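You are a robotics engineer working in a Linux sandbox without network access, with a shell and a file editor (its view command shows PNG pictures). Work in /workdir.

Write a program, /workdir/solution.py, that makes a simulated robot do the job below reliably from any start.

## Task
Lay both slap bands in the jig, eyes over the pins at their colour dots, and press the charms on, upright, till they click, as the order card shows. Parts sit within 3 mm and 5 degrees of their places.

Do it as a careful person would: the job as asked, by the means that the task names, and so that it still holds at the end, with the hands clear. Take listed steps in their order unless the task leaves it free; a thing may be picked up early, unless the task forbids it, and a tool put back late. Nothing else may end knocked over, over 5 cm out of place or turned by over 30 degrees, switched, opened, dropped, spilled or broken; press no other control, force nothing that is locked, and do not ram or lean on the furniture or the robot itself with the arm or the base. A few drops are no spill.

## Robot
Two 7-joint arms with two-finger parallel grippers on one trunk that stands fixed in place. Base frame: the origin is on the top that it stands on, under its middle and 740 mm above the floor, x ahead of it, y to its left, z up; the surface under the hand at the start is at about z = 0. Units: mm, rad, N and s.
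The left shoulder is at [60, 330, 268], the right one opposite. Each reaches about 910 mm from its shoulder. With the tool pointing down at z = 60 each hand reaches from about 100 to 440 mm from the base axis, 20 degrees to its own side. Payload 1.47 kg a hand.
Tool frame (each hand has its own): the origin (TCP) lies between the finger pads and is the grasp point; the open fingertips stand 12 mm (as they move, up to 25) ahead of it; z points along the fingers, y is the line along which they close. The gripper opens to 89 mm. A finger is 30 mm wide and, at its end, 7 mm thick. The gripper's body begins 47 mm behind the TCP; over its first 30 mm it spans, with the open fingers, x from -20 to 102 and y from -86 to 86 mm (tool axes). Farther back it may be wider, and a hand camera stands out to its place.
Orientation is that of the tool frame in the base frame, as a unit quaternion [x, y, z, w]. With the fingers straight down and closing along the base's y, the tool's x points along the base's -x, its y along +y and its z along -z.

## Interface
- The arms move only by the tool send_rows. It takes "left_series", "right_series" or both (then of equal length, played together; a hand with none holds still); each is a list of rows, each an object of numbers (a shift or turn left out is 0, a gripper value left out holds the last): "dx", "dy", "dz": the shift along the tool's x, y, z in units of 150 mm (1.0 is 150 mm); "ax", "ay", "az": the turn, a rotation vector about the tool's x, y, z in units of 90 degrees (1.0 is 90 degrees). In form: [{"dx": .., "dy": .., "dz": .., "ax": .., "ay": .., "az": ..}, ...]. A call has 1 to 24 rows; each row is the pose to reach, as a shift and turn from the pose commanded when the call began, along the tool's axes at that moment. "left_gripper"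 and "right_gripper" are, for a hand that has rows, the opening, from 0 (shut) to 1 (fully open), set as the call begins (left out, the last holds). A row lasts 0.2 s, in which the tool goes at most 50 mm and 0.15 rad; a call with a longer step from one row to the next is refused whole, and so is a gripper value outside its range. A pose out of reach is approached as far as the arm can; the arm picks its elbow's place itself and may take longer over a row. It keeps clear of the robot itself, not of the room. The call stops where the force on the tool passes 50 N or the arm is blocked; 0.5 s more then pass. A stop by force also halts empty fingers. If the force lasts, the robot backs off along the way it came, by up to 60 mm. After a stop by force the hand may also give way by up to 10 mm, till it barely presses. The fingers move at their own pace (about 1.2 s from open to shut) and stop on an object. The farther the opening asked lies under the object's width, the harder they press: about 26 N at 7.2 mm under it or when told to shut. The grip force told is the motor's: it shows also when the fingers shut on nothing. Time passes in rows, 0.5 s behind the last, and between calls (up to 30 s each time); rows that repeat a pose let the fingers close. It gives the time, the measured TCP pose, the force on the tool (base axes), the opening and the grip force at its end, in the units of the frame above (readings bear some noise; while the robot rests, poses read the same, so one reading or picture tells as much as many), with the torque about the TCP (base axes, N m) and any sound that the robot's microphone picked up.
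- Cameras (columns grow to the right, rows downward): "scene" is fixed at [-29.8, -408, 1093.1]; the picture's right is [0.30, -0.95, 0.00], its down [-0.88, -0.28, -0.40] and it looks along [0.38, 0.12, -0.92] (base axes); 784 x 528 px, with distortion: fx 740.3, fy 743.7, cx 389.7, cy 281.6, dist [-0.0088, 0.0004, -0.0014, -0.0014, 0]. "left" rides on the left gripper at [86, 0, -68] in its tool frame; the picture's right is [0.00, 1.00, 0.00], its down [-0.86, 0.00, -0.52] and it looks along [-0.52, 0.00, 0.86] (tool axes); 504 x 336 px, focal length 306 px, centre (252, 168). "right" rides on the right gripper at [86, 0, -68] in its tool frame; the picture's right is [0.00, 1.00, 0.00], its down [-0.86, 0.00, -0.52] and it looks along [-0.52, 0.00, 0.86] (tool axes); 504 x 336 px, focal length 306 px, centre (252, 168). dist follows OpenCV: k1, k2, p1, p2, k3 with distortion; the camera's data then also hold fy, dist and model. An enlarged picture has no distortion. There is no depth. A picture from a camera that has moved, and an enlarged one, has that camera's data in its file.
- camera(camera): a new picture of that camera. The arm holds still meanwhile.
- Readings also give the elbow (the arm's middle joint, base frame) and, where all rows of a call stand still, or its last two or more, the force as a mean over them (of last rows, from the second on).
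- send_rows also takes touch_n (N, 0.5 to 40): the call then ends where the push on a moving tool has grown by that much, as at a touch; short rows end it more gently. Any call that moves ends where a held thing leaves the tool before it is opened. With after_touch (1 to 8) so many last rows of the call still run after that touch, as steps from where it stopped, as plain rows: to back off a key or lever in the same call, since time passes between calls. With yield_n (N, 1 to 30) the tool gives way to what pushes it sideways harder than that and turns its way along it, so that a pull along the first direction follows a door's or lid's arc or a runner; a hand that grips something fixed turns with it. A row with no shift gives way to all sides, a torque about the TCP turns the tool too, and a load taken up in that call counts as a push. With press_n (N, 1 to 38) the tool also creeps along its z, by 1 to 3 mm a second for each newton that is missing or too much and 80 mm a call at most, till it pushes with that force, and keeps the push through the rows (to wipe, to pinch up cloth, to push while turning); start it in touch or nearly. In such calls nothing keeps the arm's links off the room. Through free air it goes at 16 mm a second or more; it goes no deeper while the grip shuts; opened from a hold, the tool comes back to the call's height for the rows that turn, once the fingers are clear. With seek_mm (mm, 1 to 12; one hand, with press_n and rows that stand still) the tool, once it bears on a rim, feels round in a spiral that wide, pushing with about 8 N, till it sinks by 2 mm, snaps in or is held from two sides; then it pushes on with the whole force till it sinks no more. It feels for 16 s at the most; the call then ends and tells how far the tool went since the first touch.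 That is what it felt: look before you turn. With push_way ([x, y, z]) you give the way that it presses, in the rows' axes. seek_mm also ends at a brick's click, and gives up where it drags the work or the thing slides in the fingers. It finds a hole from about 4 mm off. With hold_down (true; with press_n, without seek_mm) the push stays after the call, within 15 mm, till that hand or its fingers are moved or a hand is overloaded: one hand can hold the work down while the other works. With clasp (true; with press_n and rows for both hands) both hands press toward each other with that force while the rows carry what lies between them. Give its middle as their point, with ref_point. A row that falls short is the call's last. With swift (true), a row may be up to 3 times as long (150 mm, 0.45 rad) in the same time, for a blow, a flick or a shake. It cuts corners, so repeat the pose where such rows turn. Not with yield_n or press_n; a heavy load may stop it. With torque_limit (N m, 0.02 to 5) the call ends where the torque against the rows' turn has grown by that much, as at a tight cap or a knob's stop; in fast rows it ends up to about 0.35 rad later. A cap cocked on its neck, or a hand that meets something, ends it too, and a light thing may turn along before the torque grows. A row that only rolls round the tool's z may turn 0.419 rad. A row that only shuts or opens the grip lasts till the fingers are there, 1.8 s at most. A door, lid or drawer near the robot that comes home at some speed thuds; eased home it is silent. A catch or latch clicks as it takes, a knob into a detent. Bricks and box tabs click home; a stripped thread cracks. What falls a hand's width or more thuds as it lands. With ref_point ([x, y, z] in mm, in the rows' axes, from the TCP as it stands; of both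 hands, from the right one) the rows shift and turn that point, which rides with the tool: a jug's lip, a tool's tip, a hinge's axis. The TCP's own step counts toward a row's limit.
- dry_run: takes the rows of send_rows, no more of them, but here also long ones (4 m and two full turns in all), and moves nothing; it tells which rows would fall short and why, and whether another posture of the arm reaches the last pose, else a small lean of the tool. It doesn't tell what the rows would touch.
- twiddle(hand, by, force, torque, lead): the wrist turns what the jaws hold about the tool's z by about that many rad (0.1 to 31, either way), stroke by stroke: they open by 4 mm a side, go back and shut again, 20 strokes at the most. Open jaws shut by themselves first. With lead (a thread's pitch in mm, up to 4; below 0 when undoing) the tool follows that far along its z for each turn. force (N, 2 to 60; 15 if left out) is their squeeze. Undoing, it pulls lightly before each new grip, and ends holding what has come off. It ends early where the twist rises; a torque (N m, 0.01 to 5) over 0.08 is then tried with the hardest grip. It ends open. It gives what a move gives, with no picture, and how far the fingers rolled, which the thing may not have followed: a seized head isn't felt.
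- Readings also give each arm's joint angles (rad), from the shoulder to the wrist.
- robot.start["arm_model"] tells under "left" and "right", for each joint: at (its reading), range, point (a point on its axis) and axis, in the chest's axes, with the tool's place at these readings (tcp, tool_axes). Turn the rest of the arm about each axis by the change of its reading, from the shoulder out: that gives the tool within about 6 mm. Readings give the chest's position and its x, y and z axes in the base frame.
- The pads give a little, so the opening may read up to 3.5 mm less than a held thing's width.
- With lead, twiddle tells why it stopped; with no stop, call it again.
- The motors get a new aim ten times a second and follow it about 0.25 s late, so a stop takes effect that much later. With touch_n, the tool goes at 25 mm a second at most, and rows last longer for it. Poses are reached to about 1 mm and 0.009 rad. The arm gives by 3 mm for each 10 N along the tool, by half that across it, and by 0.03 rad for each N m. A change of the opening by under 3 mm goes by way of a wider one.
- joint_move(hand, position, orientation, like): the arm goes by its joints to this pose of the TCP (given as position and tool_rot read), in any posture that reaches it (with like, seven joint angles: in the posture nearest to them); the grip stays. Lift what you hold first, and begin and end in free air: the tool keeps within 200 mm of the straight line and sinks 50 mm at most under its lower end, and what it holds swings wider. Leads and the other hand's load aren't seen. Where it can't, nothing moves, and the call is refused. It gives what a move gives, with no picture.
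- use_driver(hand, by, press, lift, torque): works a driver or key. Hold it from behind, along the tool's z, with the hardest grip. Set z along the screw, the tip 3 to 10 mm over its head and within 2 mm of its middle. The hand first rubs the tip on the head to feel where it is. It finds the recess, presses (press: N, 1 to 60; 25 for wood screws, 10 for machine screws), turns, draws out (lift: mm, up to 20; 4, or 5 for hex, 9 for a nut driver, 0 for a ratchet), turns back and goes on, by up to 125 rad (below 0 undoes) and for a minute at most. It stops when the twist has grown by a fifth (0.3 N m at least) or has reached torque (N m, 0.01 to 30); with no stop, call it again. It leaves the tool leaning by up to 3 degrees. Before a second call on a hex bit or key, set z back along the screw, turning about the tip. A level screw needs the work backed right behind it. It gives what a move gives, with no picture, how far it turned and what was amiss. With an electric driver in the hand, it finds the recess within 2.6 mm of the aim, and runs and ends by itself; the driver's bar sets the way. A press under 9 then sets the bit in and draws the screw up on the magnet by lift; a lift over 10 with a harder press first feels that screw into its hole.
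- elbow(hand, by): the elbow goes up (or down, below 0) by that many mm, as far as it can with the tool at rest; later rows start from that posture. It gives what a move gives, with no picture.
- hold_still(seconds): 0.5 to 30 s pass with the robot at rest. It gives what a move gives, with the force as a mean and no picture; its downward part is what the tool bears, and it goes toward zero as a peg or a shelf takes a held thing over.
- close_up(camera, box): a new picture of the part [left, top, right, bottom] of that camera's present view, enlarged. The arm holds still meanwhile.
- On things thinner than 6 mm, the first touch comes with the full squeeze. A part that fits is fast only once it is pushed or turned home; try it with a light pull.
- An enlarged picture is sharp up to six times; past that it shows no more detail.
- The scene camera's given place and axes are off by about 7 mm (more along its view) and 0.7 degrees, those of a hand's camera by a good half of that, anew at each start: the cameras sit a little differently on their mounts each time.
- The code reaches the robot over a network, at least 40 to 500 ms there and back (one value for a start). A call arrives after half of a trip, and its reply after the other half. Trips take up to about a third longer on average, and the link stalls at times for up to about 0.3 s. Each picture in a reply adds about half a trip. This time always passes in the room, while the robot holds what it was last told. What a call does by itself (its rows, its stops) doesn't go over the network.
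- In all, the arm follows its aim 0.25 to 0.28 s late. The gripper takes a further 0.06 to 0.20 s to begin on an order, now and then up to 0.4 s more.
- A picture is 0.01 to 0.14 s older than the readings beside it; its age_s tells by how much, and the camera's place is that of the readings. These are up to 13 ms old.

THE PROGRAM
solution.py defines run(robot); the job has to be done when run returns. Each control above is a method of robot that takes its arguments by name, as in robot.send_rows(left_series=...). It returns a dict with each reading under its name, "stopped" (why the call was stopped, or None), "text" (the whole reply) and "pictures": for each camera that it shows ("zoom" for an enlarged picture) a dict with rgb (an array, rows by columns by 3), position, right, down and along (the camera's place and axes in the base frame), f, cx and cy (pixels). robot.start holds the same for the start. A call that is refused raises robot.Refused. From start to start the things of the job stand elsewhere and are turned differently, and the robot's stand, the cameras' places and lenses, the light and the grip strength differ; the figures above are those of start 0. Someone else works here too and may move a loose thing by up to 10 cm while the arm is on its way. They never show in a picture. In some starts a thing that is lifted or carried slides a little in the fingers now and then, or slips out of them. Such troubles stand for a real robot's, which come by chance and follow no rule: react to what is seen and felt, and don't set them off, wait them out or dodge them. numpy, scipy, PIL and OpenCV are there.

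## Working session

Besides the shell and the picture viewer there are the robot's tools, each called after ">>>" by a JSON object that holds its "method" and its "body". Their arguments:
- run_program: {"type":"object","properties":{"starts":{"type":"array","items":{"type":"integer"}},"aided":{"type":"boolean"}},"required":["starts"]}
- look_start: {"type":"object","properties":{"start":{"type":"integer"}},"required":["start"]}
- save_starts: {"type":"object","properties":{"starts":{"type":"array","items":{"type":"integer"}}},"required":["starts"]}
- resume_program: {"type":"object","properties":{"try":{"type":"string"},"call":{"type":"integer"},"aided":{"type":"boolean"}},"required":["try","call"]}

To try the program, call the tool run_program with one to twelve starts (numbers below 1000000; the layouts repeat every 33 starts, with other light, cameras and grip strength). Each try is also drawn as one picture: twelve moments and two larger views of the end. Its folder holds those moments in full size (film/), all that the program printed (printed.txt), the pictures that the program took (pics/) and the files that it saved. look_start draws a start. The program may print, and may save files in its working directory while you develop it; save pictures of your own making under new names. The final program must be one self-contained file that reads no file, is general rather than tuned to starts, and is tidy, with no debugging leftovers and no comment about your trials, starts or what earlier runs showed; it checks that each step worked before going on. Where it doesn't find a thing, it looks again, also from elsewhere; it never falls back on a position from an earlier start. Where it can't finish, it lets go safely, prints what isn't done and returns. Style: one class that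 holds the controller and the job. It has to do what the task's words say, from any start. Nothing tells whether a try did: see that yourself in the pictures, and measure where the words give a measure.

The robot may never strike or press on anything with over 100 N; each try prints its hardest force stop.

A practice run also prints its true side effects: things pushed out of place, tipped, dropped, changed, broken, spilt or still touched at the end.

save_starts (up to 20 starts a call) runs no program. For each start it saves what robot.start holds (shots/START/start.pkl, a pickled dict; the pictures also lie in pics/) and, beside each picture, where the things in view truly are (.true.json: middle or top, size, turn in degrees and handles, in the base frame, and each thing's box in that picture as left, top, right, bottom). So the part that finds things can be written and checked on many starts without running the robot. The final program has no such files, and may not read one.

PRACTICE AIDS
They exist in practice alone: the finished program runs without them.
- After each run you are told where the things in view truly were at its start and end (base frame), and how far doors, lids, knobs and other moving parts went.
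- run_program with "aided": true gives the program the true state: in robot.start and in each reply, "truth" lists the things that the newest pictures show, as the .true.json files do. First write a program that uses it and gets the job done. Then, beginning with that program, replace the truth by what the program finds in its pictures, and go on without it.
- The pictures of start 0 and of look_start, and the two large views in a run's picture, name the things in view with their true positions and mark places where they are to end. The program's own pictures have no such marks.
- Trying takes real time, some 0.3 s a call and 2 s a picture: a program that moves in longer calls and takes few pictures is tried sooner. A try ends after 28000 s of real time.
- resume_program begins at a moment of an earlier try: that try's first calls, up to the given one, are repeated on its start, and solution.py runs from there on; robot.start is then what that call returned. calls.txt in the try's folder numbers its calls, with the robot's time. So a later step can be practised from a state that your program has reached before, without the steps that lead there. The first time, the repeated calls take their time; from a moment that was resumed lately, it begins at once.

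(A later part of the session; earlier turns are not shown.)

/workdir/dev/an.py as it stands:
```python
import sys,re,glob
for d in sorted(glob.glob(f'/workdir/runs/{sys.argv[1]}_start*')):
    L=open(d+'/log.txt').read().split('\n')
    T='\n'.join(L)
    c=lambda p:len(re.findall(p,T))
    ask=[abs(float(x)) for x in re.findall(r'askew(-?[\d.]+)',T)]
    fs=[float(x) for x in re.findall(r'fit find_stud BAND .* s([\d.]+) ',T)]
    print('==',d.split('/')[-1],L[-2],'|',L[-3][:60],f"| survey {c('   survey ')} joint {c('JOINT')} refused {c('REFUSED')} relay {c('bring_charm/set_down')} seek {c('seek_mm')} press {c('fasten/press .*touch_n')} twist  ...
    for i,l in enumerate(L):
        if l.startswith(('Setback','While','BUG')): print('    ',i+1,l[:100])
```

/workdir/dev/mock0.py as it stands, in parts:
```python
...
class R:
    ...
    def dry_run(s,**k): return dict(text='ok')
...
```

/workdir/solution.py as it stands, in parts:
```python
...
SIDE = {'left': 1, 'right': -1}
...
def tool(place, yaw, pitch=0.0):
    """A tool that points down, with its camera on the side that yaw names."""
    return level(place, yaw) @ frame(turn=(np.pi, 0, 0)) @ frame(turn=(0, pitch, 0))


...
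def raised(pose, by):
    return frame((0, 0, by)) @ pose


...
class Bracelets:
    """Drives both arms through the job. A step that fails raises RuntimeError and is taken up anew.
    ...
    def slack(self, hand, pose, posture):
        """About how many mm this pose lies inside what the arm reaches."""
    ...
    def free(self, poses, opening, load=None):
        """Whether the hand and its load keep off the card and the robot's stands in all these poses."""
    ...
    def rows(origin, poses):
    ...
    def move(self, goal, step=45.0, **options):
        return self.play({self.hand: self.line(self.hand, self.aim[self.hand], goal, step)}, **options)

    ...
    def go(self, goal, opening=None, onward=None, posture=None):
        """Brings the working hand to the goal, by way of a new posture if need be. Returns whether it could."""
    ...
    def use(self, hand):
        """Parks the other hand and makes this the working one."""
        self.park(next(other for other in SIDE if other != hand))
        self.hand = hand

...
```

```bash
cd /workdir; python3 dev/an.py 022 | cut -c1-200; grep -n "Setback" runs/022_start18/log.txt | head -3; sed -n 66,135p runs/022_start18/log.txt | cut -c1-210
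```

```text
== 022_start10 real 1283 sim 712.9 | Both bands are laid and all charms are on. | survey 2 joint 3 refused 0 relay 1 seek 6 press 0 twist 0 bandtry 3 chkF 0 pop 0 minstud 0.58
     329 Setback: the thing is not in the fingers
== 022_start12 real 1501 sim 959.9 | Both bands are laid and all charms are on. | survey 2 joint 5 refused 0 relay 2 seek 5 press 2 twist 0 bandtry 2 chkF 0 pop 0 minstud 0.73
== 022_start15 real 1565 sim 964.9 | Both bands are laid and all charms are on. | survey 2 joint 6 refused 0 relay 2 seek 5 press 4 twist 2 bandtry 3 chkF 0 pop 0 minstud 0.69
     370 Setback: the thing is not in the fingers
== 022_start17 real 1547 sim 974.5 | Both bands are laid and all charms are on. | survey 2 joint 6 refused 0 relay 1 seek 5 press 3 twist 1 bandtry 3 chkF 0 pop 0 minstud 0.77
     276 Setback: the thing is not in the fingers
== 022_start18 real 1359 sim 941.6 | Not done: band 1, band 2, charm 1 of band 1, charm 2 of band | survey 18 joint 9 refused 0 relay 0 seek 0 press 0 twist 0 bandtry 1 chkF 0 pop 0 minstud 0
     98 Setback: the thing slipped out of the fingers
     152 Setback: a band was not found
     198 Setback: a band was not found
     250 Setback: a band was not found
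     298 Setback: a band was not found
     350 Setback: a band was not found
     401 Setback: the jig is no longer where it was seen
     435 Setback: the jig is no longer where it was seen
     470 Setback: the jig is no longer where it was seen
     505 Setback: the jig is no longer where it was seen
     536 Setback: the jig is no longer where it was seen
     570 Setback: the jig is no longer where it was seen
== 022_start20 real 1385 sim 799.5 | Both bands are laid and all charms are on. | survey 2 joint 3 refused 0 relay 0 seek 5 press 2 twist 0 bandtry 3 chkF 0 pop 0 minstud 0.7
     564 Setback: the thing is not in the fingers
     622 Setback: the band is not seen in its place
== 022_start23 real 1322 sim 905.5 | Not done: band 1, charm 1 of band 1, charm 2 of band 1, char | survey 2 joint 12 refused 0 relay 0 seek 2 press 2 twist 1 bandtry 1 chkF 0 pop 0 minstud 0.81
     85 Setback: no way to the next pose
     99 Setback: no way to the next pose
     111 Setback: no way to the next pose
     125 Setback: no way to the next pose
     137 Setback: no way to the next pose
     151 Setback: no way to the next pose
     164 Setback: the thing slipped out of the fingers
     176 Setback: the fingers came down on something
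     187 Setback: the fingers came down on something
     199 Setback: the thing is not in the fingers
     512 Setback: the thing is not in the fingers
== 022_start8 real 1442 sim 863.6 | Both bands are laid and all charms are on. | survey 2 joint 9 refused 1 relay 2 seek 5 press 2 twist 1 bandtry 3 chkF 1 pop 0 minstud 0.65
     336 Setback: the thing is not in the fingers
98:Setback: the thing slipped out of the fingers
152:Setback: a band was not found
198:Setback: a band was not found
#73 pic _run_code/calibrate left [0, 0, 504, 336]
#75 t136.0 _run_code/calibrate L12 [349.9, -202.8, 233.9] F[0.4, -0.6, -0.5] w88.9 {'gripper': 1.0} 
#76 pic _run_code/calibrate left [0, 0, 504, 336]
#78 t139.3 _run_code/calibrate L11 [344.3, -275.2, 234.5] F[0.9, -0.4, 0.3] w88.9 {'gripper': 1.0} 
#79 pic _run_code/calibrate left [0, 0, 504, 336]
#80 dry calibrate/reachable ['left hand would fall short: row 6, 7, 8, 9, 10 (row 6: the arm is stretched; short by 7.0 mm and 0.122 rad; no clear posture reaches the last pose from here; it does with the tool 
#81 dry calibrate/reachable ['left hand would fall short: row 8, 9, 10, 11, 12 (row 8: the arm is stretched; short by 9.0 mm and 0.122 rad; no clear posture reaches the last pose from here; it does with the too
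#82 dry calibrate/reachable ['left hand would fall short: row 13 (row 13: the arm is stretched; short by 12.0 mm and 0.0 rad; no clear posture reaches the last pose from here; it does with the tool turned by [-
#84 t145.0 calibrate/take_posture L19 [299.5, 496.9, 220.7] F[0.1, 0.4, 0.4] w88.9  
#85 t147.1 JOINT _run_code/calibrate/take_posture left like[-0.6, -0.3, -0.0, 2.4, 0.0, 0.9, 0.9] got[-0.6, -0.6, 0.0, 2.6, 0.0, 1.2, 0.9] 
#86 dry calibrate/reachable ['left hand would fall short: row 18 (row 18: the arm is stretched; short by 8.0 mm and 0.017 rad; no clear posture reaches the last pose from here; it does with the tool turned by [
#87 dry calibrate/reachable ['left hand would fall short: row 20 (row 20: the arm is stretched; short by 8.0 mm and 0.017 rad; no clear posture reaches the last pose from here; it does with the tool turned by [
#88 dry calibrate/reachable ['left hand would fall short: row 21 (row 21: the arm is stretched; short by 12.0 mm and 0.0 rad; no clear posture reaches the last pose from here; it does with the tool turned by [-
#90 t152.1 _run_code/calibrate L18 [364.0, -220.2, 239.9] F[-0.1, -0.2, 0.0] w88.9 {'gripper': 1.0} 
#91 pic _run_code/calibrate left [0, 0, 504, 336]
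#93 t155.6 _run_code/calibrate L11 [313.5, -229.8, 235.1] F[0.3, -0.1, -0.5] w88.9 {'gripper': 1.0} 
#94 pic _run_code/calibrate left [0, 0, 504, 336]
#96 t160.1 _run_code/calibrate L17 [344.0, -234.0, 238.6] F[-0.2, 0.7, -0.3] w88.9 {'gripper': 1.0} 
#97 pic _run_code/calibrate left [0, 0, 504, 336]
   fit calibrate JIG 327.9 -240.1 19.2 y10.95 t0.0 d[ 0.1  0.2 -0.8] s0.90 [0.8, 0.9, 1.0, 0.9, 0.9, 0.9, 0.9] seat -3.1 -1.9 -2.4 y-0.39 t0.2
#99 t167.2 look_down_on/take_posture L18 [296.9, 496.8, 220.9] F[0.0, -0.3, 0.4] w88.9  
#100 t171.2 JOINT find_band/look_down_on/take_posture left like[-0.6, -0.3, -0.0, 2.4, 0.0, 0.9, -2.2] got[-0.6, -0.6, -0.0, 2.6, -0.0, 1.2, -2.2] 
#102 t175.2 find_band/look_down_on L15 [160.3, 47.3, 247.8] F[-0.7, -0.6, 0.1] w88.9 {'gripper': 1.0} 
#103 pic find_band/look_down_on left [0, 0, 504, 336]
   find_band 143.6 51.0 18.5 y-98.13 t0.5 cpu1.1
#105 t179.4 hover/travel L14 [143.0, 52.5, 119.0] F[-0.8, 0.2, -0.4] w35.7 {'gripper': 0.4} 
#106 pic _run_code/lay_band left [0, 0, 504, 336]
   fit lay_band BAND 143.4 51.3 19.7 y-98.20 t0.2 d[-0.3 -0.2  1.2] s0.81 [1.0, 0.2, 1.0, 1.0, 1.0, 1.0, 0.8, 0.6, 0.0]
#107 t181.2 lay_band/take L4 [143.3, 51.9, 53.3] F[0.0, -0.8, 0.9] w35.7 {'gripper': 0.4} 
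#108 t183.1 lay_band/take L6 [143.4, 51.2, 38.9] F[0.2, 1.2, -0.1] w35.7 {'touch_n': 5.0} 
#109 t185.1 take/grip L1 [143.4, 51.3, 39.0] F[-0.3, 0.4, -0.4] w24.7 {'gripper': 0.19} 
#111 t189.5 seat_band/travel L17 [369.6, -224.0, 111.0] F[-0.3, 0.2, -0.3] w16.5  ['stopped in row 17 (left hand): the held thing left the tool; the commanded pose is now the measured one']
Setback: the thing slipped out of the fingers
#113 t193.7 find_band/look_down_on L14 [366.1, -208.1, 247.3] F[0.2, -0.2, 0.4] w88.8 {'gripper': 1.0} 
#114 pic find_band/look_down_on left [0, 0, 504, 336]
#116 t196.0 find_band/look_down_on L3 [363.9, -167.6, 287.8] F[-0.2, 0.7, 0.1] w88.8 {'gripper': 1.0} 
#117 pic find_band/look_down_on left [0, 0, 504, 336]
#119 t200.9 look_down_on/take_posture L17 [292.1, 498.1, 221.9] F[0.0, -0.6, 0.1] w88.8  
#120 t203.3 JOINT find_band/look_down_on/take_posture left like[-0.6, -0.3, -0.0, 2.4, 0.0, 0.9, -2.2] got[-0.6, -0.6, -0.0, 2.6, -0.0, 1.2, -2.2] 
#122 t207.2 find_band/look_down_on L15 [163.7, 47.5, 245.7] F[-0.1, -0.5, 0.6] w88.8 {'gripper': 1.0} 
#123 pic find_band/look_down_on left [0, 0, 504, 336]
#124 t209.2 survey/rise L4 [162.8, 48.1, 341.5] F[0.6, 0.9, 0.4] w88.8  
#125 t210.3 survey/rise R2 [108.7, -720.6, 341.0] F[0.5, -0.3, 0.3] w88.8  
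#126 t215.0 find_band/survey L20 [328.4, 722.6, 345.6] F[0.7, -0.6, -0.3] w88.8 R20 [320.8, -725.9, 342.7] F[-0.6, -0.4, 0.4] w88.8 {'gripper': 1.0} 
#127 t216.1 find_band/survey L2 [328.7, 722.7, 345.5] F[0.0, 0.8, 0.4] w88.8 R2 [330.3, -725.3, 342.0] F[-0.8, -0.1, 0.6] w88.8 {'gripper': 1.0} 
#128 pic find_band/survey left [0, 0, 504, 336]
#129 pic find_band/survey right [0, 0, 504, 336]
#130 t218.9 find_band/survey L7 [330.5, 499.8, 344.4] F[0.0, 0.3, 0.6] w88.8 R7 [328.4, -494.7, 339.4] F[0.7, 0.1, -0.4] w88.8 {'gripper': 1.0} 
#131 pic find_band/survey left [0, 0, 504, 336]
#132 pic find_band/survey right [0, 0, 504, 336]
#133 t221.6 find_band/survey L7 [330.3, 234.7, 343.1] F[0.3, -0.3, -0.3] w88.8 R7 [330.7, -238.2, 346.3] F[0.5, -0.2, 0.3] w88.8 {'gripper': 1.0} 
#134 pic find_band/survey left [0, 0, 504, 336]
#135 pic find_band/survey right [0, 0, 504, 336]
#136 t223.5 find_band/survey L3 [331.1, 191.1, 343.1] F[-1.2, 0.5, -0.6] w88.8 R3 [329.4, -192.7, 341.9] F[-0.4, -0.1, -0.6] w88.8 {'gripper': 1.0} 
#137 pic find_band/survey left [0, 0, 504, 336]
#138 pic find_band/survey right [0, 0, 504, 336]
   survey [] cpu0.9
#140 t230.4 use/park L20 [120.7, 692.6, 302.5] F[0.7, -0.1, 0.0] w88.8  
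#141 t231.6 use/park L2 [108.8, 721.3, 299.5] F[-0.4, 0.4, -0.3] w88.8  
#143 t233.3 find_band/look_down_on R4 [364.5, -194.0, 246.6] F[0.9, -0.6, 0.0] w88.8 {'gripper': 1.0} 
#144 pic find_band/look_down_on right [0, 0, 504, 336]
#146 t235.5 find_band/look_down_on R3 [363.3, -186.4, 288.5] F[0.9, 0.1, 0.8] w88.8 {'gripper': 1.0} 
#147 pic find_band/look_down_on right [0, 0, 504, 336]
#148 t237.4 survey/rise R3 [363.4, -188.2, 339.4] F[0.3, 0.5, 0.5] w88.8  
#149 t238.5 survey/rise L2 [108.9, 721.3, 340.3] F[-0.3, -0.5, -0.5] w88.8  
#150 t242.1 find_band/survey L20 [332.3, 742.6, 342.1] F[-0.3, 0.0, 0.1] w88.8 R20 [461.1, -724.7, 341.9] F[1.4, 0.0, 0.4] w88.8 {'gripper': 1.0} ['right hand out of reach, approached as far as the arm can: row
#151 t243.2 find_band/survey L2 [341.2, 757.9, 342.4] F[0.4, -0.1, 0.9] w88.8 R2 [461.2, -724.3, 342.2] F[-0.5, 0.4, -0.7] w88.8 {'gripper': 1.0} 
#152 t244.1 find_band/survey L8 [361.2, 758.5, 342.8] F[0.0, 0.2, -0.1] w88.8 R8 [461.2, -725.2, 340.9] F[-0.1, 0.6, 0.6] w88.8 {'gripper': 1.0} ['right hand out of reach, approached as far as the arm can: row 
#153 pic find_band/survey left [0, 0, 504, 336]
#154 pic find_band/survey right [0, 0, 504, 336]
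```

View /workdir/runs/022_start18/film.png

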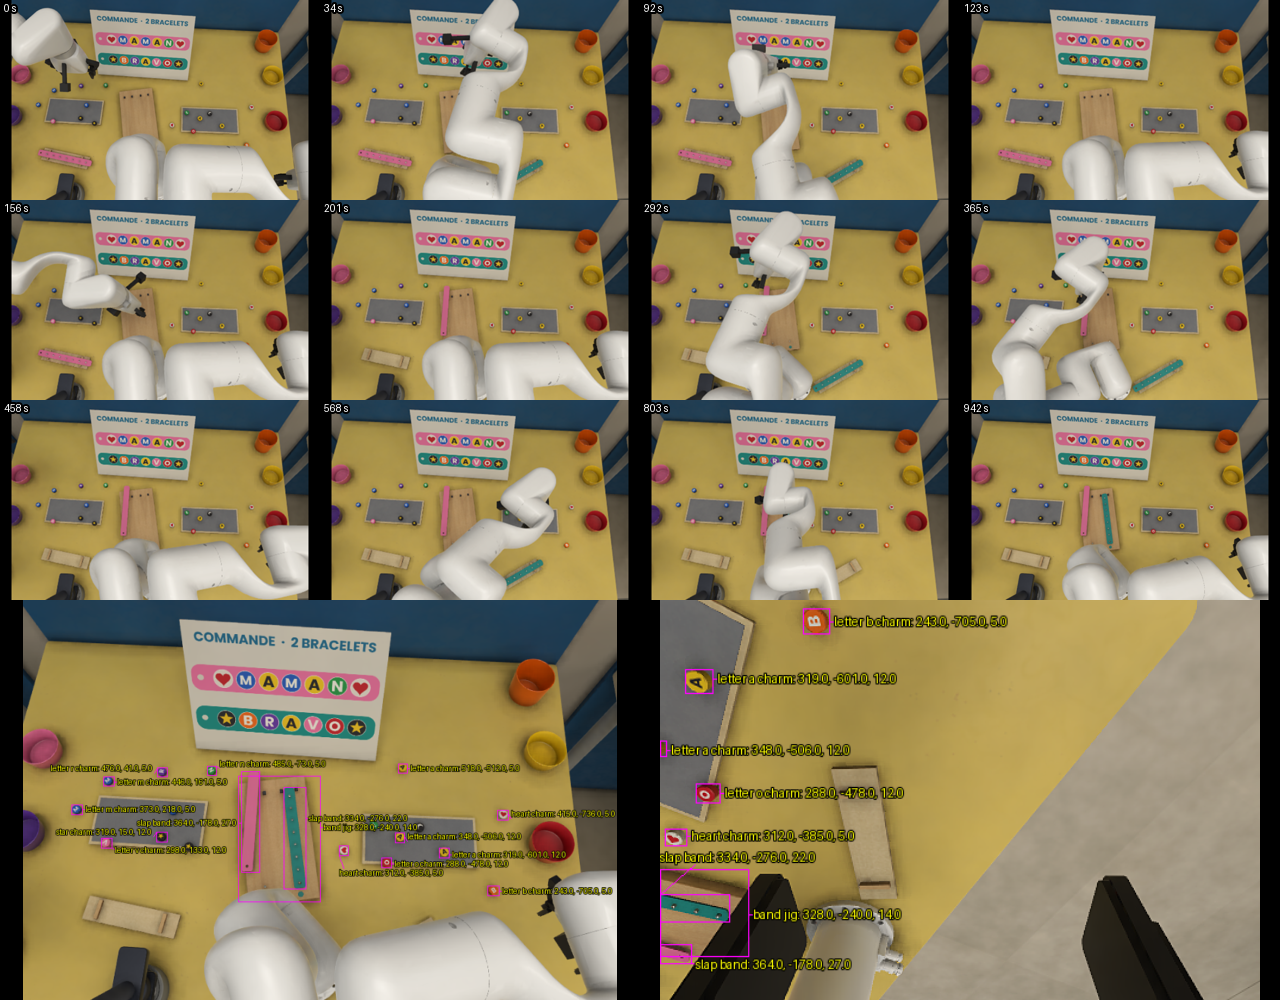

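```bash
cd /workdir; cat /tmp/show.py; python3 /tmp/show.py 022_start18:114,117,144,147; sed -n 68,205p runs/022_start23/log.txt | cut -c1-330 | grep -v "park\|pic "| head -90
```

```text
import sys; sys.path.insert(0,'/workdir/dev')
from lib import *
def show(items,cols=3,out='/workdir/v/a.png'):
    ims=[]
    for run,ns in items:
        R=rec(run,set(ns))
        for n in ns:
            im=bgr(R,n); im=cv2.resize(im,(504,336),interpolation=cv2.INTER_AREA); cv2.putText(im,f'{run[-2:]} #{n}',(4,16),0,0.55,(0,0,255),2); ims.append(im)
    while len(ims)%cols: ims.append(np.zeros_like(ims[0]))
    cv2.imwrite(out,np.vstack([np.hstack(ims[i:i+cols]) for i in range(0,len(ims),cols)]))
if __name__=='__main__':
    show([(a.split(':')[0],[int(x) for x in a.split(':')[1].split(',')]) for a in sys.argv[1:]])
#82 t146.2 _run_code/calibrate L17 [319.4, -244.9, 236.8] F[0.2, 0.7, -0.2] w88.9 {'gripper': 1.0} 
   fit calibrate JIG 303.0 -250.4 20.2 y-90.13 t0.0 d[0.  0.1 0.2] s0.94 [0.9, 0.9, 1.0, 1.0, 1.0, 0.9, 0.9] seat -2.9 -1.7 -5.0 y-0.05 t0.1
#85 t153.7 look_down_on/take_posture L18 [297.5, 495.6, 220.1] F[-0.4, -1.2, 0.0] w88.9  
#86 t158.2 JOINT find_band/look_down_on/take_posture left like[-0.6, -0.3, -0.0, 2.4, 0.0, 0.9, 1.9] got[-0.6, -0.6, 0.0, 2.6, 0.0, 1.2, 1.9] 
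#88 t163.4 find_band/look_down_on L19 [86.6, 18.2, 246.8] F[-0.5, -0.6, 0.7] w88.9 {'gripper': 1.0} 
   find_band 102.4 18.8 19.4 y-79.45 t2.1 cpu0.9
#90 dry travel/reachable ["left hand would fall short: row 12 (row 12: the arm would meet the robot's body; short by 21.0 mm and 0.0 rad; no clear posture reaches the last pose from here; it does with the tool turned by [-0.087, 0.506, 0.0] rad about the base axes)"]
#91 dry travel/reachable ["left hand would fall short: row 12 (row 12: the arm would meet the robot's body; short by 20.0 mm and 0.0 rad; no clear posture reaches the last pose from here; it does with the tool turned by [-0.087, 0.506, 0.0] rad about the base axes)"]
#92 dry travel/reachable ["left hand would fall short: row 16 (row 16: the arm would meet the robot's body; short by 20.0 mm and 0.0 rad; no clear posture reaches the last pose from here; it does with the tool turned by [-0.087, 0.506, 0.0] rad about the base axes)"]
#94 t171.4 travel/take_posture L19 [297.1, 494.8, 220.5] F[0.5, -0.2, 0.7] w88.9  
#95 t174.6 JOINT hover/travel/take_posture left like[-0.6, -0.3, -0.0, 2.4, 0.0, 0.9, 0.0] got[-0.6, -0.6, -0.0, 2.6, -0.0, 1.2, 0.1] 
#96 dry travel/reachable ["left hand would fall short: row 18, 19 (row 18: the arm would meet the robot's body; short by 4.0 mm and 0.0 rad; no clear posture reaches the last pose from here; it does with the tool turned by [-0.087, 0.506, 0.0] rad about the base axes)"]
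#97 dry travel/reachable ["left hand would fall short: row 20, 21 (row 20: the arm would meet the robot's body; short by 7.0 mm and 0.0 rad; no clear posture reaches the last pose from here; it does with the tool turned by [-0.087, 0.506, 0.0] rad about the base axes)"]
#98 dry travel/reachable ["left hand would fall short: row 13 (row 13: the arm would meet the robot's body; short by 20.0 mm and 0.0 rad; no clear posture reaches the last pose from here; it does with the tool turned by [-0.087, 0.506, 0.0] rad about the base axes)"]
Setback: no way to the next pose
#100 t181.2 find_band/look_down_on L15 [86.9, 17.0, 248.6] F[-0.2, -1.0, 0.6] w88.9 {'gripper': 1.0} 
   find_band 102.4 19.1 19.9 y-79.44 t1.6 cpu1.0
#105 dry travel/reachable ["right hand would fall short: row 14 (row 14: the arm would meet the robot's body; short by 22.0 mm and 0.0 rad; no clear posture reaches the last pose from here; it does with the tool turned by [-0.105, 0.506, 0.0] rad about the base axes)"]
#106 dry travel/reachable ["right hand would fall short: row 16 (row 16: the arm would meet the robot's body; short by 25.0 mm and 0.0 rad; no clear posture reaches the last pose from here; it does with the tool turned by [-0.105, 0.506, 0.0] rad about the base axes)"]
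#107 dry travel/reachable ["right hand would fall short: row 16 (row 16: the arm would meet the robot's body; short by 25.0 mm and 0.0 rad; no clear posture reaches the last pose from here; it does with the tool turned by [-0.105, 0.506, 0.0] rad about the base axes)"]
#109 t195.6 travel/take_posture R8 [295.9, -493.8, 217.4] F[-1.2, 0.0, -0.6] w88.5  
#110 t197.0 JOINT hover/travel/take_posture right like[-0.6, -0.3, -0.0, 2.4, 0.0, 0.9, -0.3] got[-0.6, -0.6, 0.0, 2.6, 0.0, 1.2, -0.3] 
#111 dry travel/reachable ["right hand would fall short: row 18, 19 (row 18: the arm would meet the robot's body; short by 4.0 mm and 0.0 rad; no clear posture reaches the last pose from here; it does with the tool turned by [-0.105, 0.506, 0.0] rad about the base axes)"]
#112 dry travel/reachable ["right hand would fall short: row 20, 21 (row 20: the arm would meet the robot's body; short by 7.0 mm and 0.0 rad; no clear posture reaches the last pose from here; it does with the tool turned by [-0.105, 0.506, 0.0] rad about the base axes)"]
#113 dry travel/reachable ["right hand would fall short: row 13 (row 13: the arm would meet the robot's body; short by 20.0 mm and 0.0 rad; no clear posture reaches the last pose from here; it does with the tool turned by [-0.105, 0.506, 0.0] rad about the base axes)"]
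Setback: no way to the next pose
#115 t203.5 find_band/look_down_on R16 [86.0, 17.4, 249.4] F[0.0, 0.6, 0.3] w88.5 {'gripper': 1.0} 
   find_band 102.3 19.7 19.3 y-79.64 t1.8 cpu0.8
#117 dry travel/reachable ["right hand would fall short: row 12 (row 12: the arm would meet the robot's body; short by 21.0 mm and 0.0 rad; no clear posture reaches the last pose from here; it does with the tool turned by [-0.087, 0.524, 0.0] rad about the base axes)"]
#118 dry travel/reachable ["right hand would fall short: row 12 (row 12: the arm would meet the robot's body; short by 21.0 mm and 0.0 rad; no clear posture reaches the last pose from here; it does with the tool turned by [-0.087, 0.524, 0.0] rad about the base axes)"]
#119 dry travel/reachable ["right hand would fall short: row 16 (row 16: the arm would meet the robot's body; short by 22.0 mm and 0.0 rad; no clear posture reaches the last pose from here; it does with the tool turned by [-0.087, 0.524, 0.0] rad about the base axes)"]
#121 t211.5 travel/take_posture R19 [298.1, -495.3, 214.9] F[-0.4, 0.1, -0.1] w88.5  
#122 t214.4 JOINT hover/travel/take_posture right like[-0.6, -0.3, -0.0, 2.4, 0.0, 0.9, -0.3] got[-0.6, -0.6, 0.0, 2.6, 0.0, 1.2, -0.3] 
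#123 dry travel/reachable ["right hand would fall short: row 19 (row 19: the arm would meet the robot's body; short by 14.0 mm and 0.0 rad; no clear posture reaches the last pose from here; it does with the tool turned by [-0.087, 0.524, 0.0] rad about the base axes)"]
#124 dry travel/reachable ["right hand would fall short: row 21 (row 21: the arm would meet the robot's body; short by 15.0 mm and 0.0 rad; no clear posture reaches the last pose from here; it does with the tool turned by [-0.087, 0.524, 0.0] rad about the base axes)"]
#125 dry travel/reachable ["right hand would fall short: row 13 (row 13: the arm would meet the robot's body; short by 15.0 mm and 0.0 rad; no clear posture reaches the last pose from here; it does with the tool turned by [-0.087, 0.524, 0.0] rad about the base axes)"]
Setback: no way to the next pose
#127 t220.9 find_band/look_down_on R16 [88.3, 19.6, 248.4] F[0.1, -0.2, -0.1] w88.5 {'gripper': 1.0} 
   find_band 102.3 19.3 19.7 y-79.67 t1.5 cpu0.8
#132 dry travel/reachable ["left hand would fall short: row 13 (row 13: the arm would meet the robot's body; short by 17.0 mm and 0.0 rad; no clear posture reaches the last pose from here; it does with the tool turned by [-0.436, 0.297, 0.0] rad about the base axes)"]
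#133 dry travel/reachable ["left hand would fall short: row 16 (row 16: the arm would meet the robot's body; short by 20.0 mm and 0.0 rad; no clear posture reaches the last pose from here; it does with the tool turned by [-0.436, 0.297, 0.0] rad about the base axes)"]
#134 dry travel/reachable ["left hand would fall short: row 15 (row 15: the arm would meet the robot's body; short by 18.0 mm and 0.0 rad; no clear posture reaches the last pose from here; it does with the tool turned by [-0.436, 0.297, 0.0] rad about the base axes)"]
#136 t234.8 travel/take_posture L8 [296.5, 495.7, 219.5] F[0.3, 0.2, -0.1] w88.9  
#137 t236.4 JOINT hover/travel/take_posture left like[-0.6, -0.3, -0.0, 2.4, 0.0, 0.9, 0.0] got[-0.6, -0.6, -0.0, 2.6, -0.0, 1.2, 0.1] 
#138 dry travel/reachable ["left hand would fall short: row 18, 19 (row 18: the arm would meet the robot's body; short by 5.0 mm and 0.0 rad; no clear posture reaches the last pose from here; it does with the tool turned by [-0.436, 0.297, 0.0] rad about the base axes)"]
#139 dry travel/reachable ["left hand would fall short: row 20, 21 (row 20: the arm would meet the robot's body; short by 7.0 mm and 0.0 rad; no clear posture reaches the last pose from here; it does with the tool turned by [-0.436, 0.297, 0.0] rad about the base axes)"]
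#140 dry travel/reachable ["left hand would fall short: row 13 (row 13: the arm would meet the robot's body; short by 21.0 mm and 0.0 rad; no clear posture reaches the last pose from here; it does with the tool turned by [-0.436, 0.297, 0.0] rad about the base axes)"]
Setback: no way to the next pose
#142 t242.8 find_band/look_down_on L15 [83.4, 19.2, 249.0] F[0.5, -0.9, -0.6] w88.9 {'gripper': 1.0} 
   find_band 102.2 19.2 20.1 y-79.43 t1.7 cpu0.7
#144 dry travel/reachable ["left hand would fall short: row 12 (row 12: the arm would meet the robot's body; short by 21.0 mm and 0.0 rad; no clear posture reaches the last pose from here; it does with the tool turned by [-0.105, 0.506, 0.0] rad about the base axes)"]
#145 dry travel/reachable ["left hand would fall short: row 12 (row 12: the arm would meet the robot's body; short by 19.0 mm and 0.0 rad; no clear posture reaches the last pose from here; it does with the tool turned by [-0.105, 0.506, 0.0] rad about the base axes)"]
#146 dry travel/reachable ["left hand would fall short: row 16 (row 16: the arm would meet the robot's body; short by 20.0 mm and 0.0 rad; no clear posture reaches the last pose from here; it does with the tool turned by [-0.105, 0.506, 0.0] rad about the base axes)"]
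#148 t250.6 travel/take_posture L19 [295.7, 496.6, 216.1] F[-0.6, 0.0, -0.5] w88.9  
#149 t253.5 JOINT hover/travel/take_posture left like[-0.6, -0.3, -0.0, 2.4, 0.0, 0.9, 0.0] got[-0.6, -0.6, -0.0, 2.6, -0.0, 1.2, 0.1] 
#150 dry travel/reachable ["left hand would fall short: row 18, 19 (row 18: the arm would meet the robot's body; short by 5.0 mm and 0.0 rad; no clear posture reaches the last pose from here; it does with the tool turned by [-0.087, 0.506, 0.0] rad about the base axes)"]
#151 dry travel/reachable ["left hand would fall short: row 20, 21 (row 20: the arm would meet the robot's body; short by 8.0 mm and 0.0 rad; no clear posture reaches the last pose from here; it does with the tool turned by [-0.087, 0.506, 0.0] rad about the base axes)"]
#152 dry travel/reachable ["left hand would fall short: row 13 (row 13: the arm would meet the robot's body; short by 21.0 mm and 0.0 rad; no clear posture reaches the last pose from here; it does with the tool turned by [-0.087, 0.506, 0.0] rad about the base axes)"]
Setback: no way to the next pose
#154 t260.2 find_band/look_down_on L15 [86.8, 17.4, 246.3] F[0.6, -0.8, 0.3] w88.9 {'gripper': 1.0} 
   find_band 102.3 19.1 19.9 y-79.38 t2.2 cpu0.7
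#159 dry travel/reachable ["right hand would fall short: row 14 (row 14: the arm would meet the robot's body; short by 17.0 mm and 0.0 rad; no clear posture reaches the last pose from here; it does with the tool turned by [-0.087, 0.506, 0.0] rad about the base axes)"]
#160 dry travel/reachable ["right hand would fall short: row 16 (row 16: the arm would meet the robot's body; short by 20.0 mm and 0.0 rad; no clear posture reaches the last pose from here; it does with the tool turned by [-0.087, 0.506, 0.0] rad about the base axes)"]
#161 dry travel/reachable ["right hand would fall short: row 16 (row 16: the arm would meet the robot's body; short by 18.0 mm and 0.0 rad; no clear posture reaches the last pose from here; it does with the tool turned by [-0.087, 0.506, 0.0] rad about the base axes)"]
#163 t273.7 travel/take_posture R8 [297.4, -496.2, 220.5] F[0.8, 0.2, -0.4] w88.5  
#164 t275.0 JOINT hover/travel/take_posture right like[-0.6, -0.3, -0.0, 2.4, 0.0, 0.9, -0.3] got[-0.6, -0.6, 0.0, 2.6, -0.0, 1.2, -0.3] 
#165 dry travel/reachable ["right hand would fall short: row 19 (row 19: the arm would meet the robot's body; short by 13.0 mm and 0.0 rad; no clear posture reaches the last pose from here; it does with the tool turned by [-0.052, 0.262, 0.0] rad about the base axes)"]
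#166 dry travel/reachable ["right hand would fall short: row 21 (row 21: the arm would meet the robot's body; short by 12.0 mm and 0.0 rad; no clear posture reaches the last pose from here; it does with the tool turned by [-0.052, 0.262, 0.0] rad about the base axes)"]
#167 dry travel/reachable ["right hand would fall short: row 13 (row 13: the arm would meet the robot's body; short by 12.0 mm and 0.0 rad; no clear posture reaches the last pose from here; it does with the tool turned by [-0.052, 0.262, 0.0] rad about the base axes)"]
Setback: no way to the next pose
#169 t279.3 find_band/look_down_on R4 [189.3, -541.8, 245.0] F[0.2, -0.3, -0.5] w88.5 {'gripper': 1.0} 
   find_band 152.4 -519.9 18.8 y-122.77 t3.5 cpu0.7
#172 t282.7 travel/take_posture R4 [298.7, -494.9, 219.4] F[-1.0, 0.4, 0.0] w88.5  
#173 t287.6 JOINT hover/travel/take_posture right like[-0.0, -0.3, -0.5, 2.4, 3.0, -0.9, -1.9] got[0.2, -0.1, -0.7, 2.2, 3.1, -1.1, -2.0] 
#175 t290.2 hover/travel R5 [153.1, -519.4, 120.5] F[-0.1, -0.3, 0.2] w36.2 {'gripper': 0.4} 
   fit lay_band BAND 152.0 -519.5 19.8 y-122.74 t0.3 d[-0.1 -0.5  1. ] s0.89 [1.0, 0.7, 0.8, 1.0, 1.0, 1.0, 0.8, 0.8, 0.0]
#177 t292.7 lay_band/take R4 [151.2, -519.3, 53.2] F[0.3, 0.6, -0.7] w36.2 {'gripper': 0.4} 
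#178 t294.9 lay_band/take R6 [152.4, -519.0, 39.2] F[-0.3, -0.4, 0.0] w36.2 {'touch_n': 5.0} 
#179 t297.3 take/grip R1 [152.6, -519.2, 39.3] F[-0.1, 0.2, 0.1] w24.8 {'gripper': 0.19} 
#181 t300.7 seat_band/travel R10 [279.2, -342.3, 109.1] F[-0.2, -0.7, 0.6] w16.3  ['stopped in row 10 (right hand): the held thing left the tool; the commanded pose is now the measured one']
Setback: the thing slipped out of the fingers
#183 t304.5 look_down_on/take_posture R6 [296.7, -495.5, 220.1] F[0.5, -0.7, 0.3] w16.3  
#184 t309.6 JOINT find_band/look_down_on/take_posture right like[-0.6, -0.3, -0.0, 2.4, 0.0, 0.9, 0.0] got[-0.6, -0.6, -0.0, 2.6, -0.0, 1.2, 0.0] 
#186 t313.0 find_band/look_down_on R5 [320.9, -345.2, 245.0] F[0.0, -0.2, -0.3] w88.7 {'gripper': 1.0} 
   find_band 232.2 -460.1 18.0 y-110.40 t7.0 cpu0.7
#189 t318.5 hover/travel R15 [232.5, -464.6, 121.0] F[-0.2, 0.9, -0.3] w36.4 {'gripper': 0.4} 
   fit lay_band BAND 230.9 -461.2 16.9 y-110.07 t6.0 d[ 1.7 -0.9 -0.9] s0.90 [1.0, 0.2, 1.0, 1.0, 1.0, 1.0, 1.0, 1.0, 0.0]
#191 t321.2 lay_band/take R4 [230.0, -463.5, 50.5] F[0.3, 0.1, 0.6] w36.4 {'gripper': 0.4} 
#192 t323.2 lay_band/take R6 [229.5, -462.7, 42.5] F[-0.1, -0.3, 0.5] w36.4 {'touch_n': 5.0} ["stopped in row 5 (right hand): the force on the tool changed by as much as was asked; the commanded pose now lies on the row's line, as far along as the tool got"]
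#193 t324.4 take/grip R1 [229.5, -462.7, 42.5] F[-0.3, -0.3, 0.4] w36.4 {'gripper': 0.4} 
```

View /workdir/v/a.png

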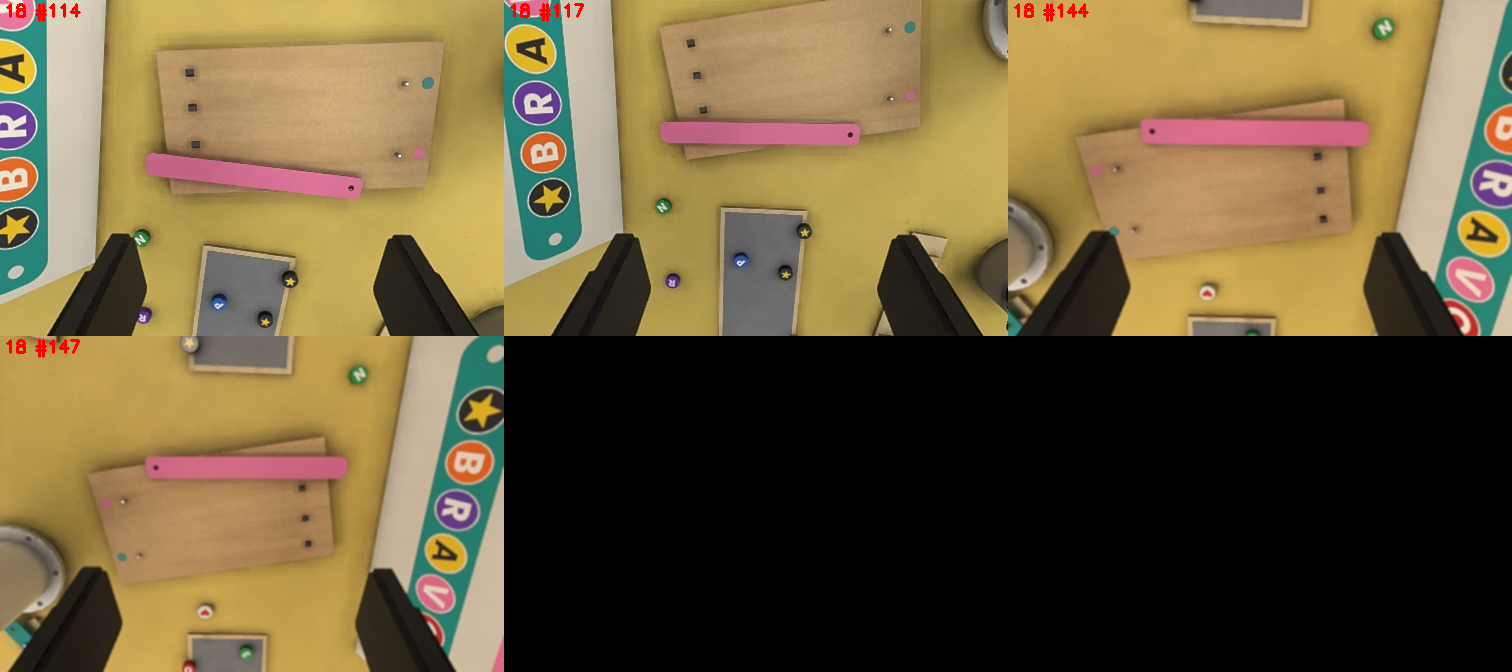

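```bash
cd /workdir; sed -n 176,222p runs/022_start23/log.txt | cut -c1-200 | grep -v "park\|pic "; python3 /tmp/show.py 022_start23:89,187,190; grep -c "slipped" runs/01[0-7]_start*/log.txt runs/02[12]_start*/log.txt | grep -v ":0" | tr '\n' ' '; grep -h "left the tool" runs/0*/log.txt | cut -d' ' -f3 | sort | uniq -c; sed -n 385,402p runs/022_start18/log.txt | cut -c1-200
```

```text
Setback: the fingers came down on something
#194 t326.0 recover/rise R3 [229.3, -462.9, 98.5] F[1.2, 0.4, -0.7] w36.4  
#196 t330.6 find_band/look_down_on R13 [271.2, -477.3, 244.9] F[-1.4, -0.7, 0.4] w88.6 {'gripper': 1.0} 
   find_band 231.9 -460.6 15.6 y-110.10 t6.6 cpu0.8
#199 t335.9 hover/travel R13 [231.7, -462.9, 120.5] F[-0.3, -0.2, 0.2] w35.8 {'gripper': 0.4} 
   fit lay_band BAND 230.9 -461.0 16.5 y-110.04 t6.0 d[ 0.6 -0.8  1. ] s0.90 [1.0, 0.4, 0.8, 1.0, 1.0, 1.0, 1.0, 1.0, 0.0]
#201 t338.6 lay_band/take R4 [230.3, -463.0, 50.7] F[-0.6, 0.1, -0.3] w35.8 {'gripper': 0.4} 
#202 t340.5 lay_band/take R6 [230.2, -463.3, 42.4] F[-0.7, 0.0, 1.4] w35.8 {'touch_n': 5.0} ["stopped in row 5 (right hand): the force on the tool changed by as much as was asked; the commanded pose n
#203 t341.7 take/grip R1 [230.1, -463.3, 42.4] F[0.3, 0.3, 0.5] w35.8 {'gripper': 0.4} 
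Setback: the fingers came down on something
#204 t343.3 recover/rise R3 [230.0, -462.5, 100.3] F[0.0, 0.3, 0.6] w35.8  
#206 t347.8 find_band/look_down_on R13 [271.4, -475.5, 244.4] F[-0.6, 1.7, 0.9] w88.4 {'gripper': 1.0} 
   find_band 231.9 -460.6 15.4 y-110.15 t6.6 cpu0.7
#209 t352.9 hover/travel R13 [230.2, -464.1, 118.8] F[0.1, 1.3, 1.1] w35.5 {'gripper': 0.4} 
   fit lay_band BAND 231.9 -460.0 17.6 y-110.07 t6.8 d[-0.8 -0.1  2.2] s1.00 [1.0, 0.0, 1.0, 1.0, 1.0, 1.0, 1.0, 1.0, 1.0]
#211 t355.5 lay_band/take R4 [230.7, -461.3, 52.1] F[0.8, -1.3, 0.5] w35.5 {'gripper': 0.4} 
#212 t357.7 lay_band/take R6 [231.7, -461.3, 38.2] F[-1.1, 0.3, 0.4] w35.5 {'touch_n': 5.0} 
#213 t359.3 take/grip R1 [232.3, -462.3, 39.8] F[0.3, -0.6, 4.4] w16.8 {'gripper': 0.19} 
#214 t361.4 take/grip R1 [232.3, -462.3, 39.9] F[0.0, -0.3, -0.4] w35.5 {'gripper': 0.4} 
Setback: the thing is not in the fingers
#215 t363.0 recover/rise R3 [231.7, -462.2, 100.5] F[0.2, -0.9, 0.4] w35.5  
#217 t367.7 find_band/look_down_on R13 [273.5, -474.2, 243.3] F[-0.4, -0.2, -0.8] w88.3 {'gripper': 1.0} 
   find_band 238.4 -463.4 15.0 y-105.95 t6.3 cpu0.8
#220 t373.0 hover/travel R13 [242.9, -446.8, 119.1] F[-0.1, 0.3, -0.8] w36.0 {'gripper': 0.4} 
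   fit lay_band BAND 237.8 -463.5 15.7 y-105.97 t5.8 d[ 0.2 -0.5  0.8] s0.89 [1.0, 0.4, 0.8, 1.0, 1.0, 1.0, 1.0, 0.0, 0.0]
#222 t375.5 lay_band/take R4 [241.8, -445.2, 50.7] F[-0.5, -0.2, 0.2] w36.0 {'gripper': 0.4} 
#223 t378.0 lay_band/take R6 [242.1, -446.3, 39.0] F[-0.2, -0.7, 0.4] w36.0 {'touch_n': 5.0} 
#224 t379.3 lay_band/take R2 [242.2, -446.4, 38.0] F[0.5, -0.1, 0.7] w36.0 {'touch_n': 5.0} 
#225 t381.6 take/grip R1 [242.2, -446.4, 38.0] F[-0.7, 0.4, 0.3] w25.3 {'gripper': 0.19} 
#227 t384.4 seat_band/travel R7 [303.4, -299.9, 111.7] F[-0.3, -0.1, 0.2] w25.3  
   fit seat_band BAND 303.0 -319.8 91.9 y-90.30 t0.7 d[-0.3 -0.2  0.5] s0.92 [1.0, 0.0, 1.0, 1.0, 1.0, 1.0, 0.9, 0.4, 0.0]
   fit seat_band BAND 303.0 -319.7 91.9 y-90.30 t0.7 d[ 5.6 -0.2  0.4] s0.92 [1.0, 0.0, 1.0, 1.0, 1.0, 1.0, 0.9, 0.4, 0.0]
   fit seat_band BAND 303.0 -319.8 92.0 y-90.30 t0.7 d[-6.3 -0.2  0.5] s0.93 [1.0, 0.0, 1.0, 1.0, 1.0, 1.0, 0.9, 0.5, 0.0]
   fit seat_band BAND 303.0 -308.2 90.8 y-90.26 t0.6 d[ 0.1 -0.3 -0.7] s0.16 [1.0, 0.0, 0.0, 0.0, 0.0, 0.0, 0.0, 0.0, 0.0]
   fit seat_band BAND 302.8 -326.0 93.0 y-90.08 t1.9 d[-6.1 -0.4  1.5] s0.32 [1.0, 0.0, 0.5, 0.3, 0.0, 0.0, 0.1, 0.0, 0.0]
   fit follow_jig JIG 303.0 -250.3 20.2 y-90.37 t0.0 d[-0.1 -0.1  0.2] s0.96 [0.9, 1.0, 0.0, 1.0, 0.0, 0.0, 1.0]
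#230 t388.3 seat_band/travel R5 [267.6, -231.2, 57.9] F[0.2, 1.0, 0.3] w25.3  
#231 t389.7 seat_band/settle R2 [266.3, -230.6, 56.5] F[0.1, -1.1, 0.0] w25.3  
#232 t392.5 lay_band/seat_band R9 [267.0, -231.2, 45.9] F[0.0, 0.8, -0.3] w25.3 {'touch_n': 3.0} 
#233 t393.9 let_go/grip R1 [267.1, -231.1, 45.4] F[0.4, 0.0, 0.1] w36.0 {'gripper': 0.4} 
runs/016_start19/log.txt:1 runs/017_start33/log.txt:2 runs/017_start52/log.txt:1 runs/017_start67/log.txt:3 runs/021_start12/log.txt:1 runs/022_start18/log.txt:1 runs/022_start23/log.txt:1       1 _run/set_down
      5 move
      1 press_charm/travel
      7 seat_band/travel
      4 seat_charm/travel
      3 set_down/travel
      3 take/grip
#425 t587.7 seat_band/travel R5 [355.6, -271.1, 58.0] F[0.5, -0.5, -0.8] w24.7  
#426 t588.8 seat_band/settle R2 [353.8, -271.5, 57.0] F[0.1, 0.1, 0.4] w24.7  
#427 t591.0 lay_band/seat_band R9 [354.3, -272.2, 47.7] F[0.3, 2.7, -1.9] w24.7 {'touch_n': 3.0} ["stopped in row 8 (right hand): the force on the tool changed by as much as was asked; the commanded p
#428 t592.3 let_go/grip R1 [353.4, -273.3, 49.0] F[0.0, -0.4, 0.4] w36.2 {'gripper': 0.4} 
#429 t593.8 lay_band/let_go R4 [354.1, -271.9, 69.3] F[-0.3, 0.7, -0.1] w36.2  
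#431 t596.7 look_down_on/take_posture R10 [294.9, -495.2, 219.5] F[-0.4, -0.1, 0.6] w36.2  
#432 t601.1 JOINT check_band/look_down_on/take_posture right like[-0.6, -0.3, -0.0, 2.4, 0.0, 0.9, -1.6] got[-0.6, -0.6, -0.0, 2.6, -0.0, 1.1, -1.5] 
#434 t603.4 check_band/look_down_on R7 [332.2, -273.7, 157.4] F[-0.2, 1.1, 0.2] w88.6 {'gripper': 1.0} 
#435 pic check_band/look_down_on right [0, 0, 504, 336]
   fit follow_jig JIG 327.7 -240.4 19.7 y10.73 t0.0 d[ 0.5  0.9 -0.3] s0.67 [0.1, 1.0, 1.0, 0.0, 0.8, 0.4, 0.6]
   fit check_band BAND 334.3 -276.0 22.9 y10.77 t0.1 d[-0.2 -0.3 -0.1] s0.91 [1.0, 0.8, 0.9, 0.8, 1.0, 1.0, 0.8, 0.9, 1.0]
#437 t608.7 check_band/look_down_on R20 [337.1, -278.0, 156.0] F[-0.4, 0.0, 0.5] w88.6 {'gripper': 1.0} 
#438 t610.0 check_band/look_down_on R3 [337.5, -279.0, 155.6] F[-0.2, 0.0, 0.6] w88.6 {'gripper': 1.0} 
#439 pic check_band/look_down_on right [0, 0, 504, 336]
   fit follow_jig JIG 327.6 -240.5 19.6 y10.68 t0.0 d[-0.1 -0.1 -0.4] s0.53 [0.2, 0.7, 1.0, 0.0, 0.6, 0.8, 0.5]
   fit follow_jig JIG 326.7 -236.4 19.9 y11.23 t0.0 d[-0.2  4.1 -0.1] s0.15 [0.3, 0.2, 0.1, 0.2, 0.1, 0.1, 0.1]
Setback: the jig is no longer where it was seen
#440 t612.2 survey/rise R6 [337.6, -280.6, 341.5] F[0.0, 0.0, 0.6] w88.6  
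```

View /workdir/v/a.png

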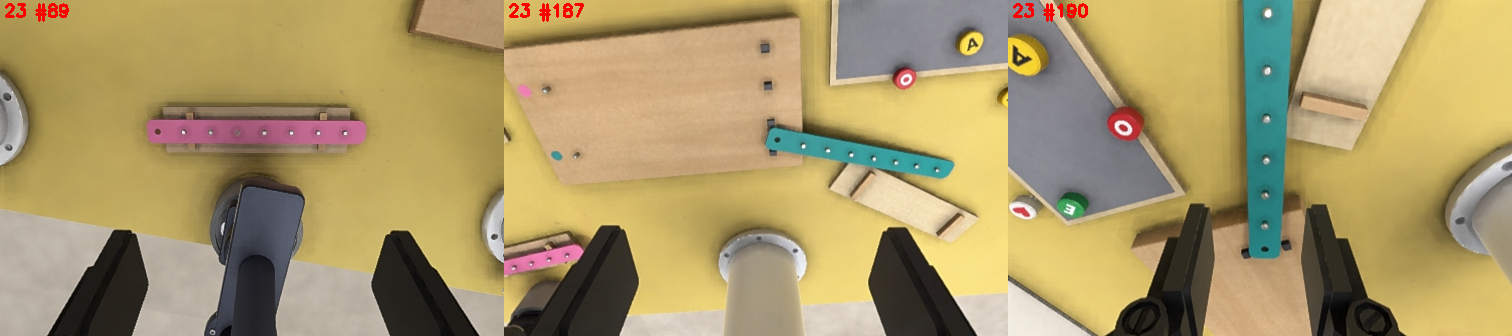

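```bash
cd /workdir; cp -r src src_v6; cat src/[a-h]_*.py > solution.py; cat >> solution.py <<'E'


def run(robot):
    import pickle, re
    j = Bracelets(robot)
    print({k: np.round(v, 2).tolist() for k, v in robot.start['arm_model']['left'].items() if k in ('range',)})
    j.use('left')
    out = []
    for yaw in range(0, 360, 45):
        start = tool((250, 60, 200), rad(yaw))
        if j.slack('left', start, 0) < 0 or not j.go(start, 36.0, posture=0):
            print('skip', yaw); continue
        for x in range(60, 181, 20):
            for y in range(-120, 161, 40):
                g = tool((x, y, 39), rad(yaw))
                t = robot.dry_run(left_series=j.rows(j.aim['left'], [raised(g, 80), g]))['text']
                out.append((yaw, x, y, j.slack('left', g, 0), j.free([raised(g, b) for b in (0, 35, 70)], 36), t))
    pickle.dump(out, open('sweep.pkl', 'wb'))
    for hand, side in SIDE.items():
        j.hand = hand
        print(j.go(tool((350, side * 120, 190), -side * np.pi / 2), 36.0, posture=0))
        print(j.move(tool((350, side * 70, 190 + 28 * side), -side * np.pi / 2, np.pi / 2)), j.now[hand + '_position'], j.now[hand + '_joint angles'], j.now['stopped'])
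    for hand, side in SIDE.items():
        j.hand = hand
        print(j.move(tool((350, side * 12, 190 + 28 * side), -side * np.pi / 2, np.pi / 2), 10, touch_n=4.0), j.now[hand + '_position'], j.now['text'][-300:])
    robot.camera(camera='scene')
E
```

```text
(no output)
```

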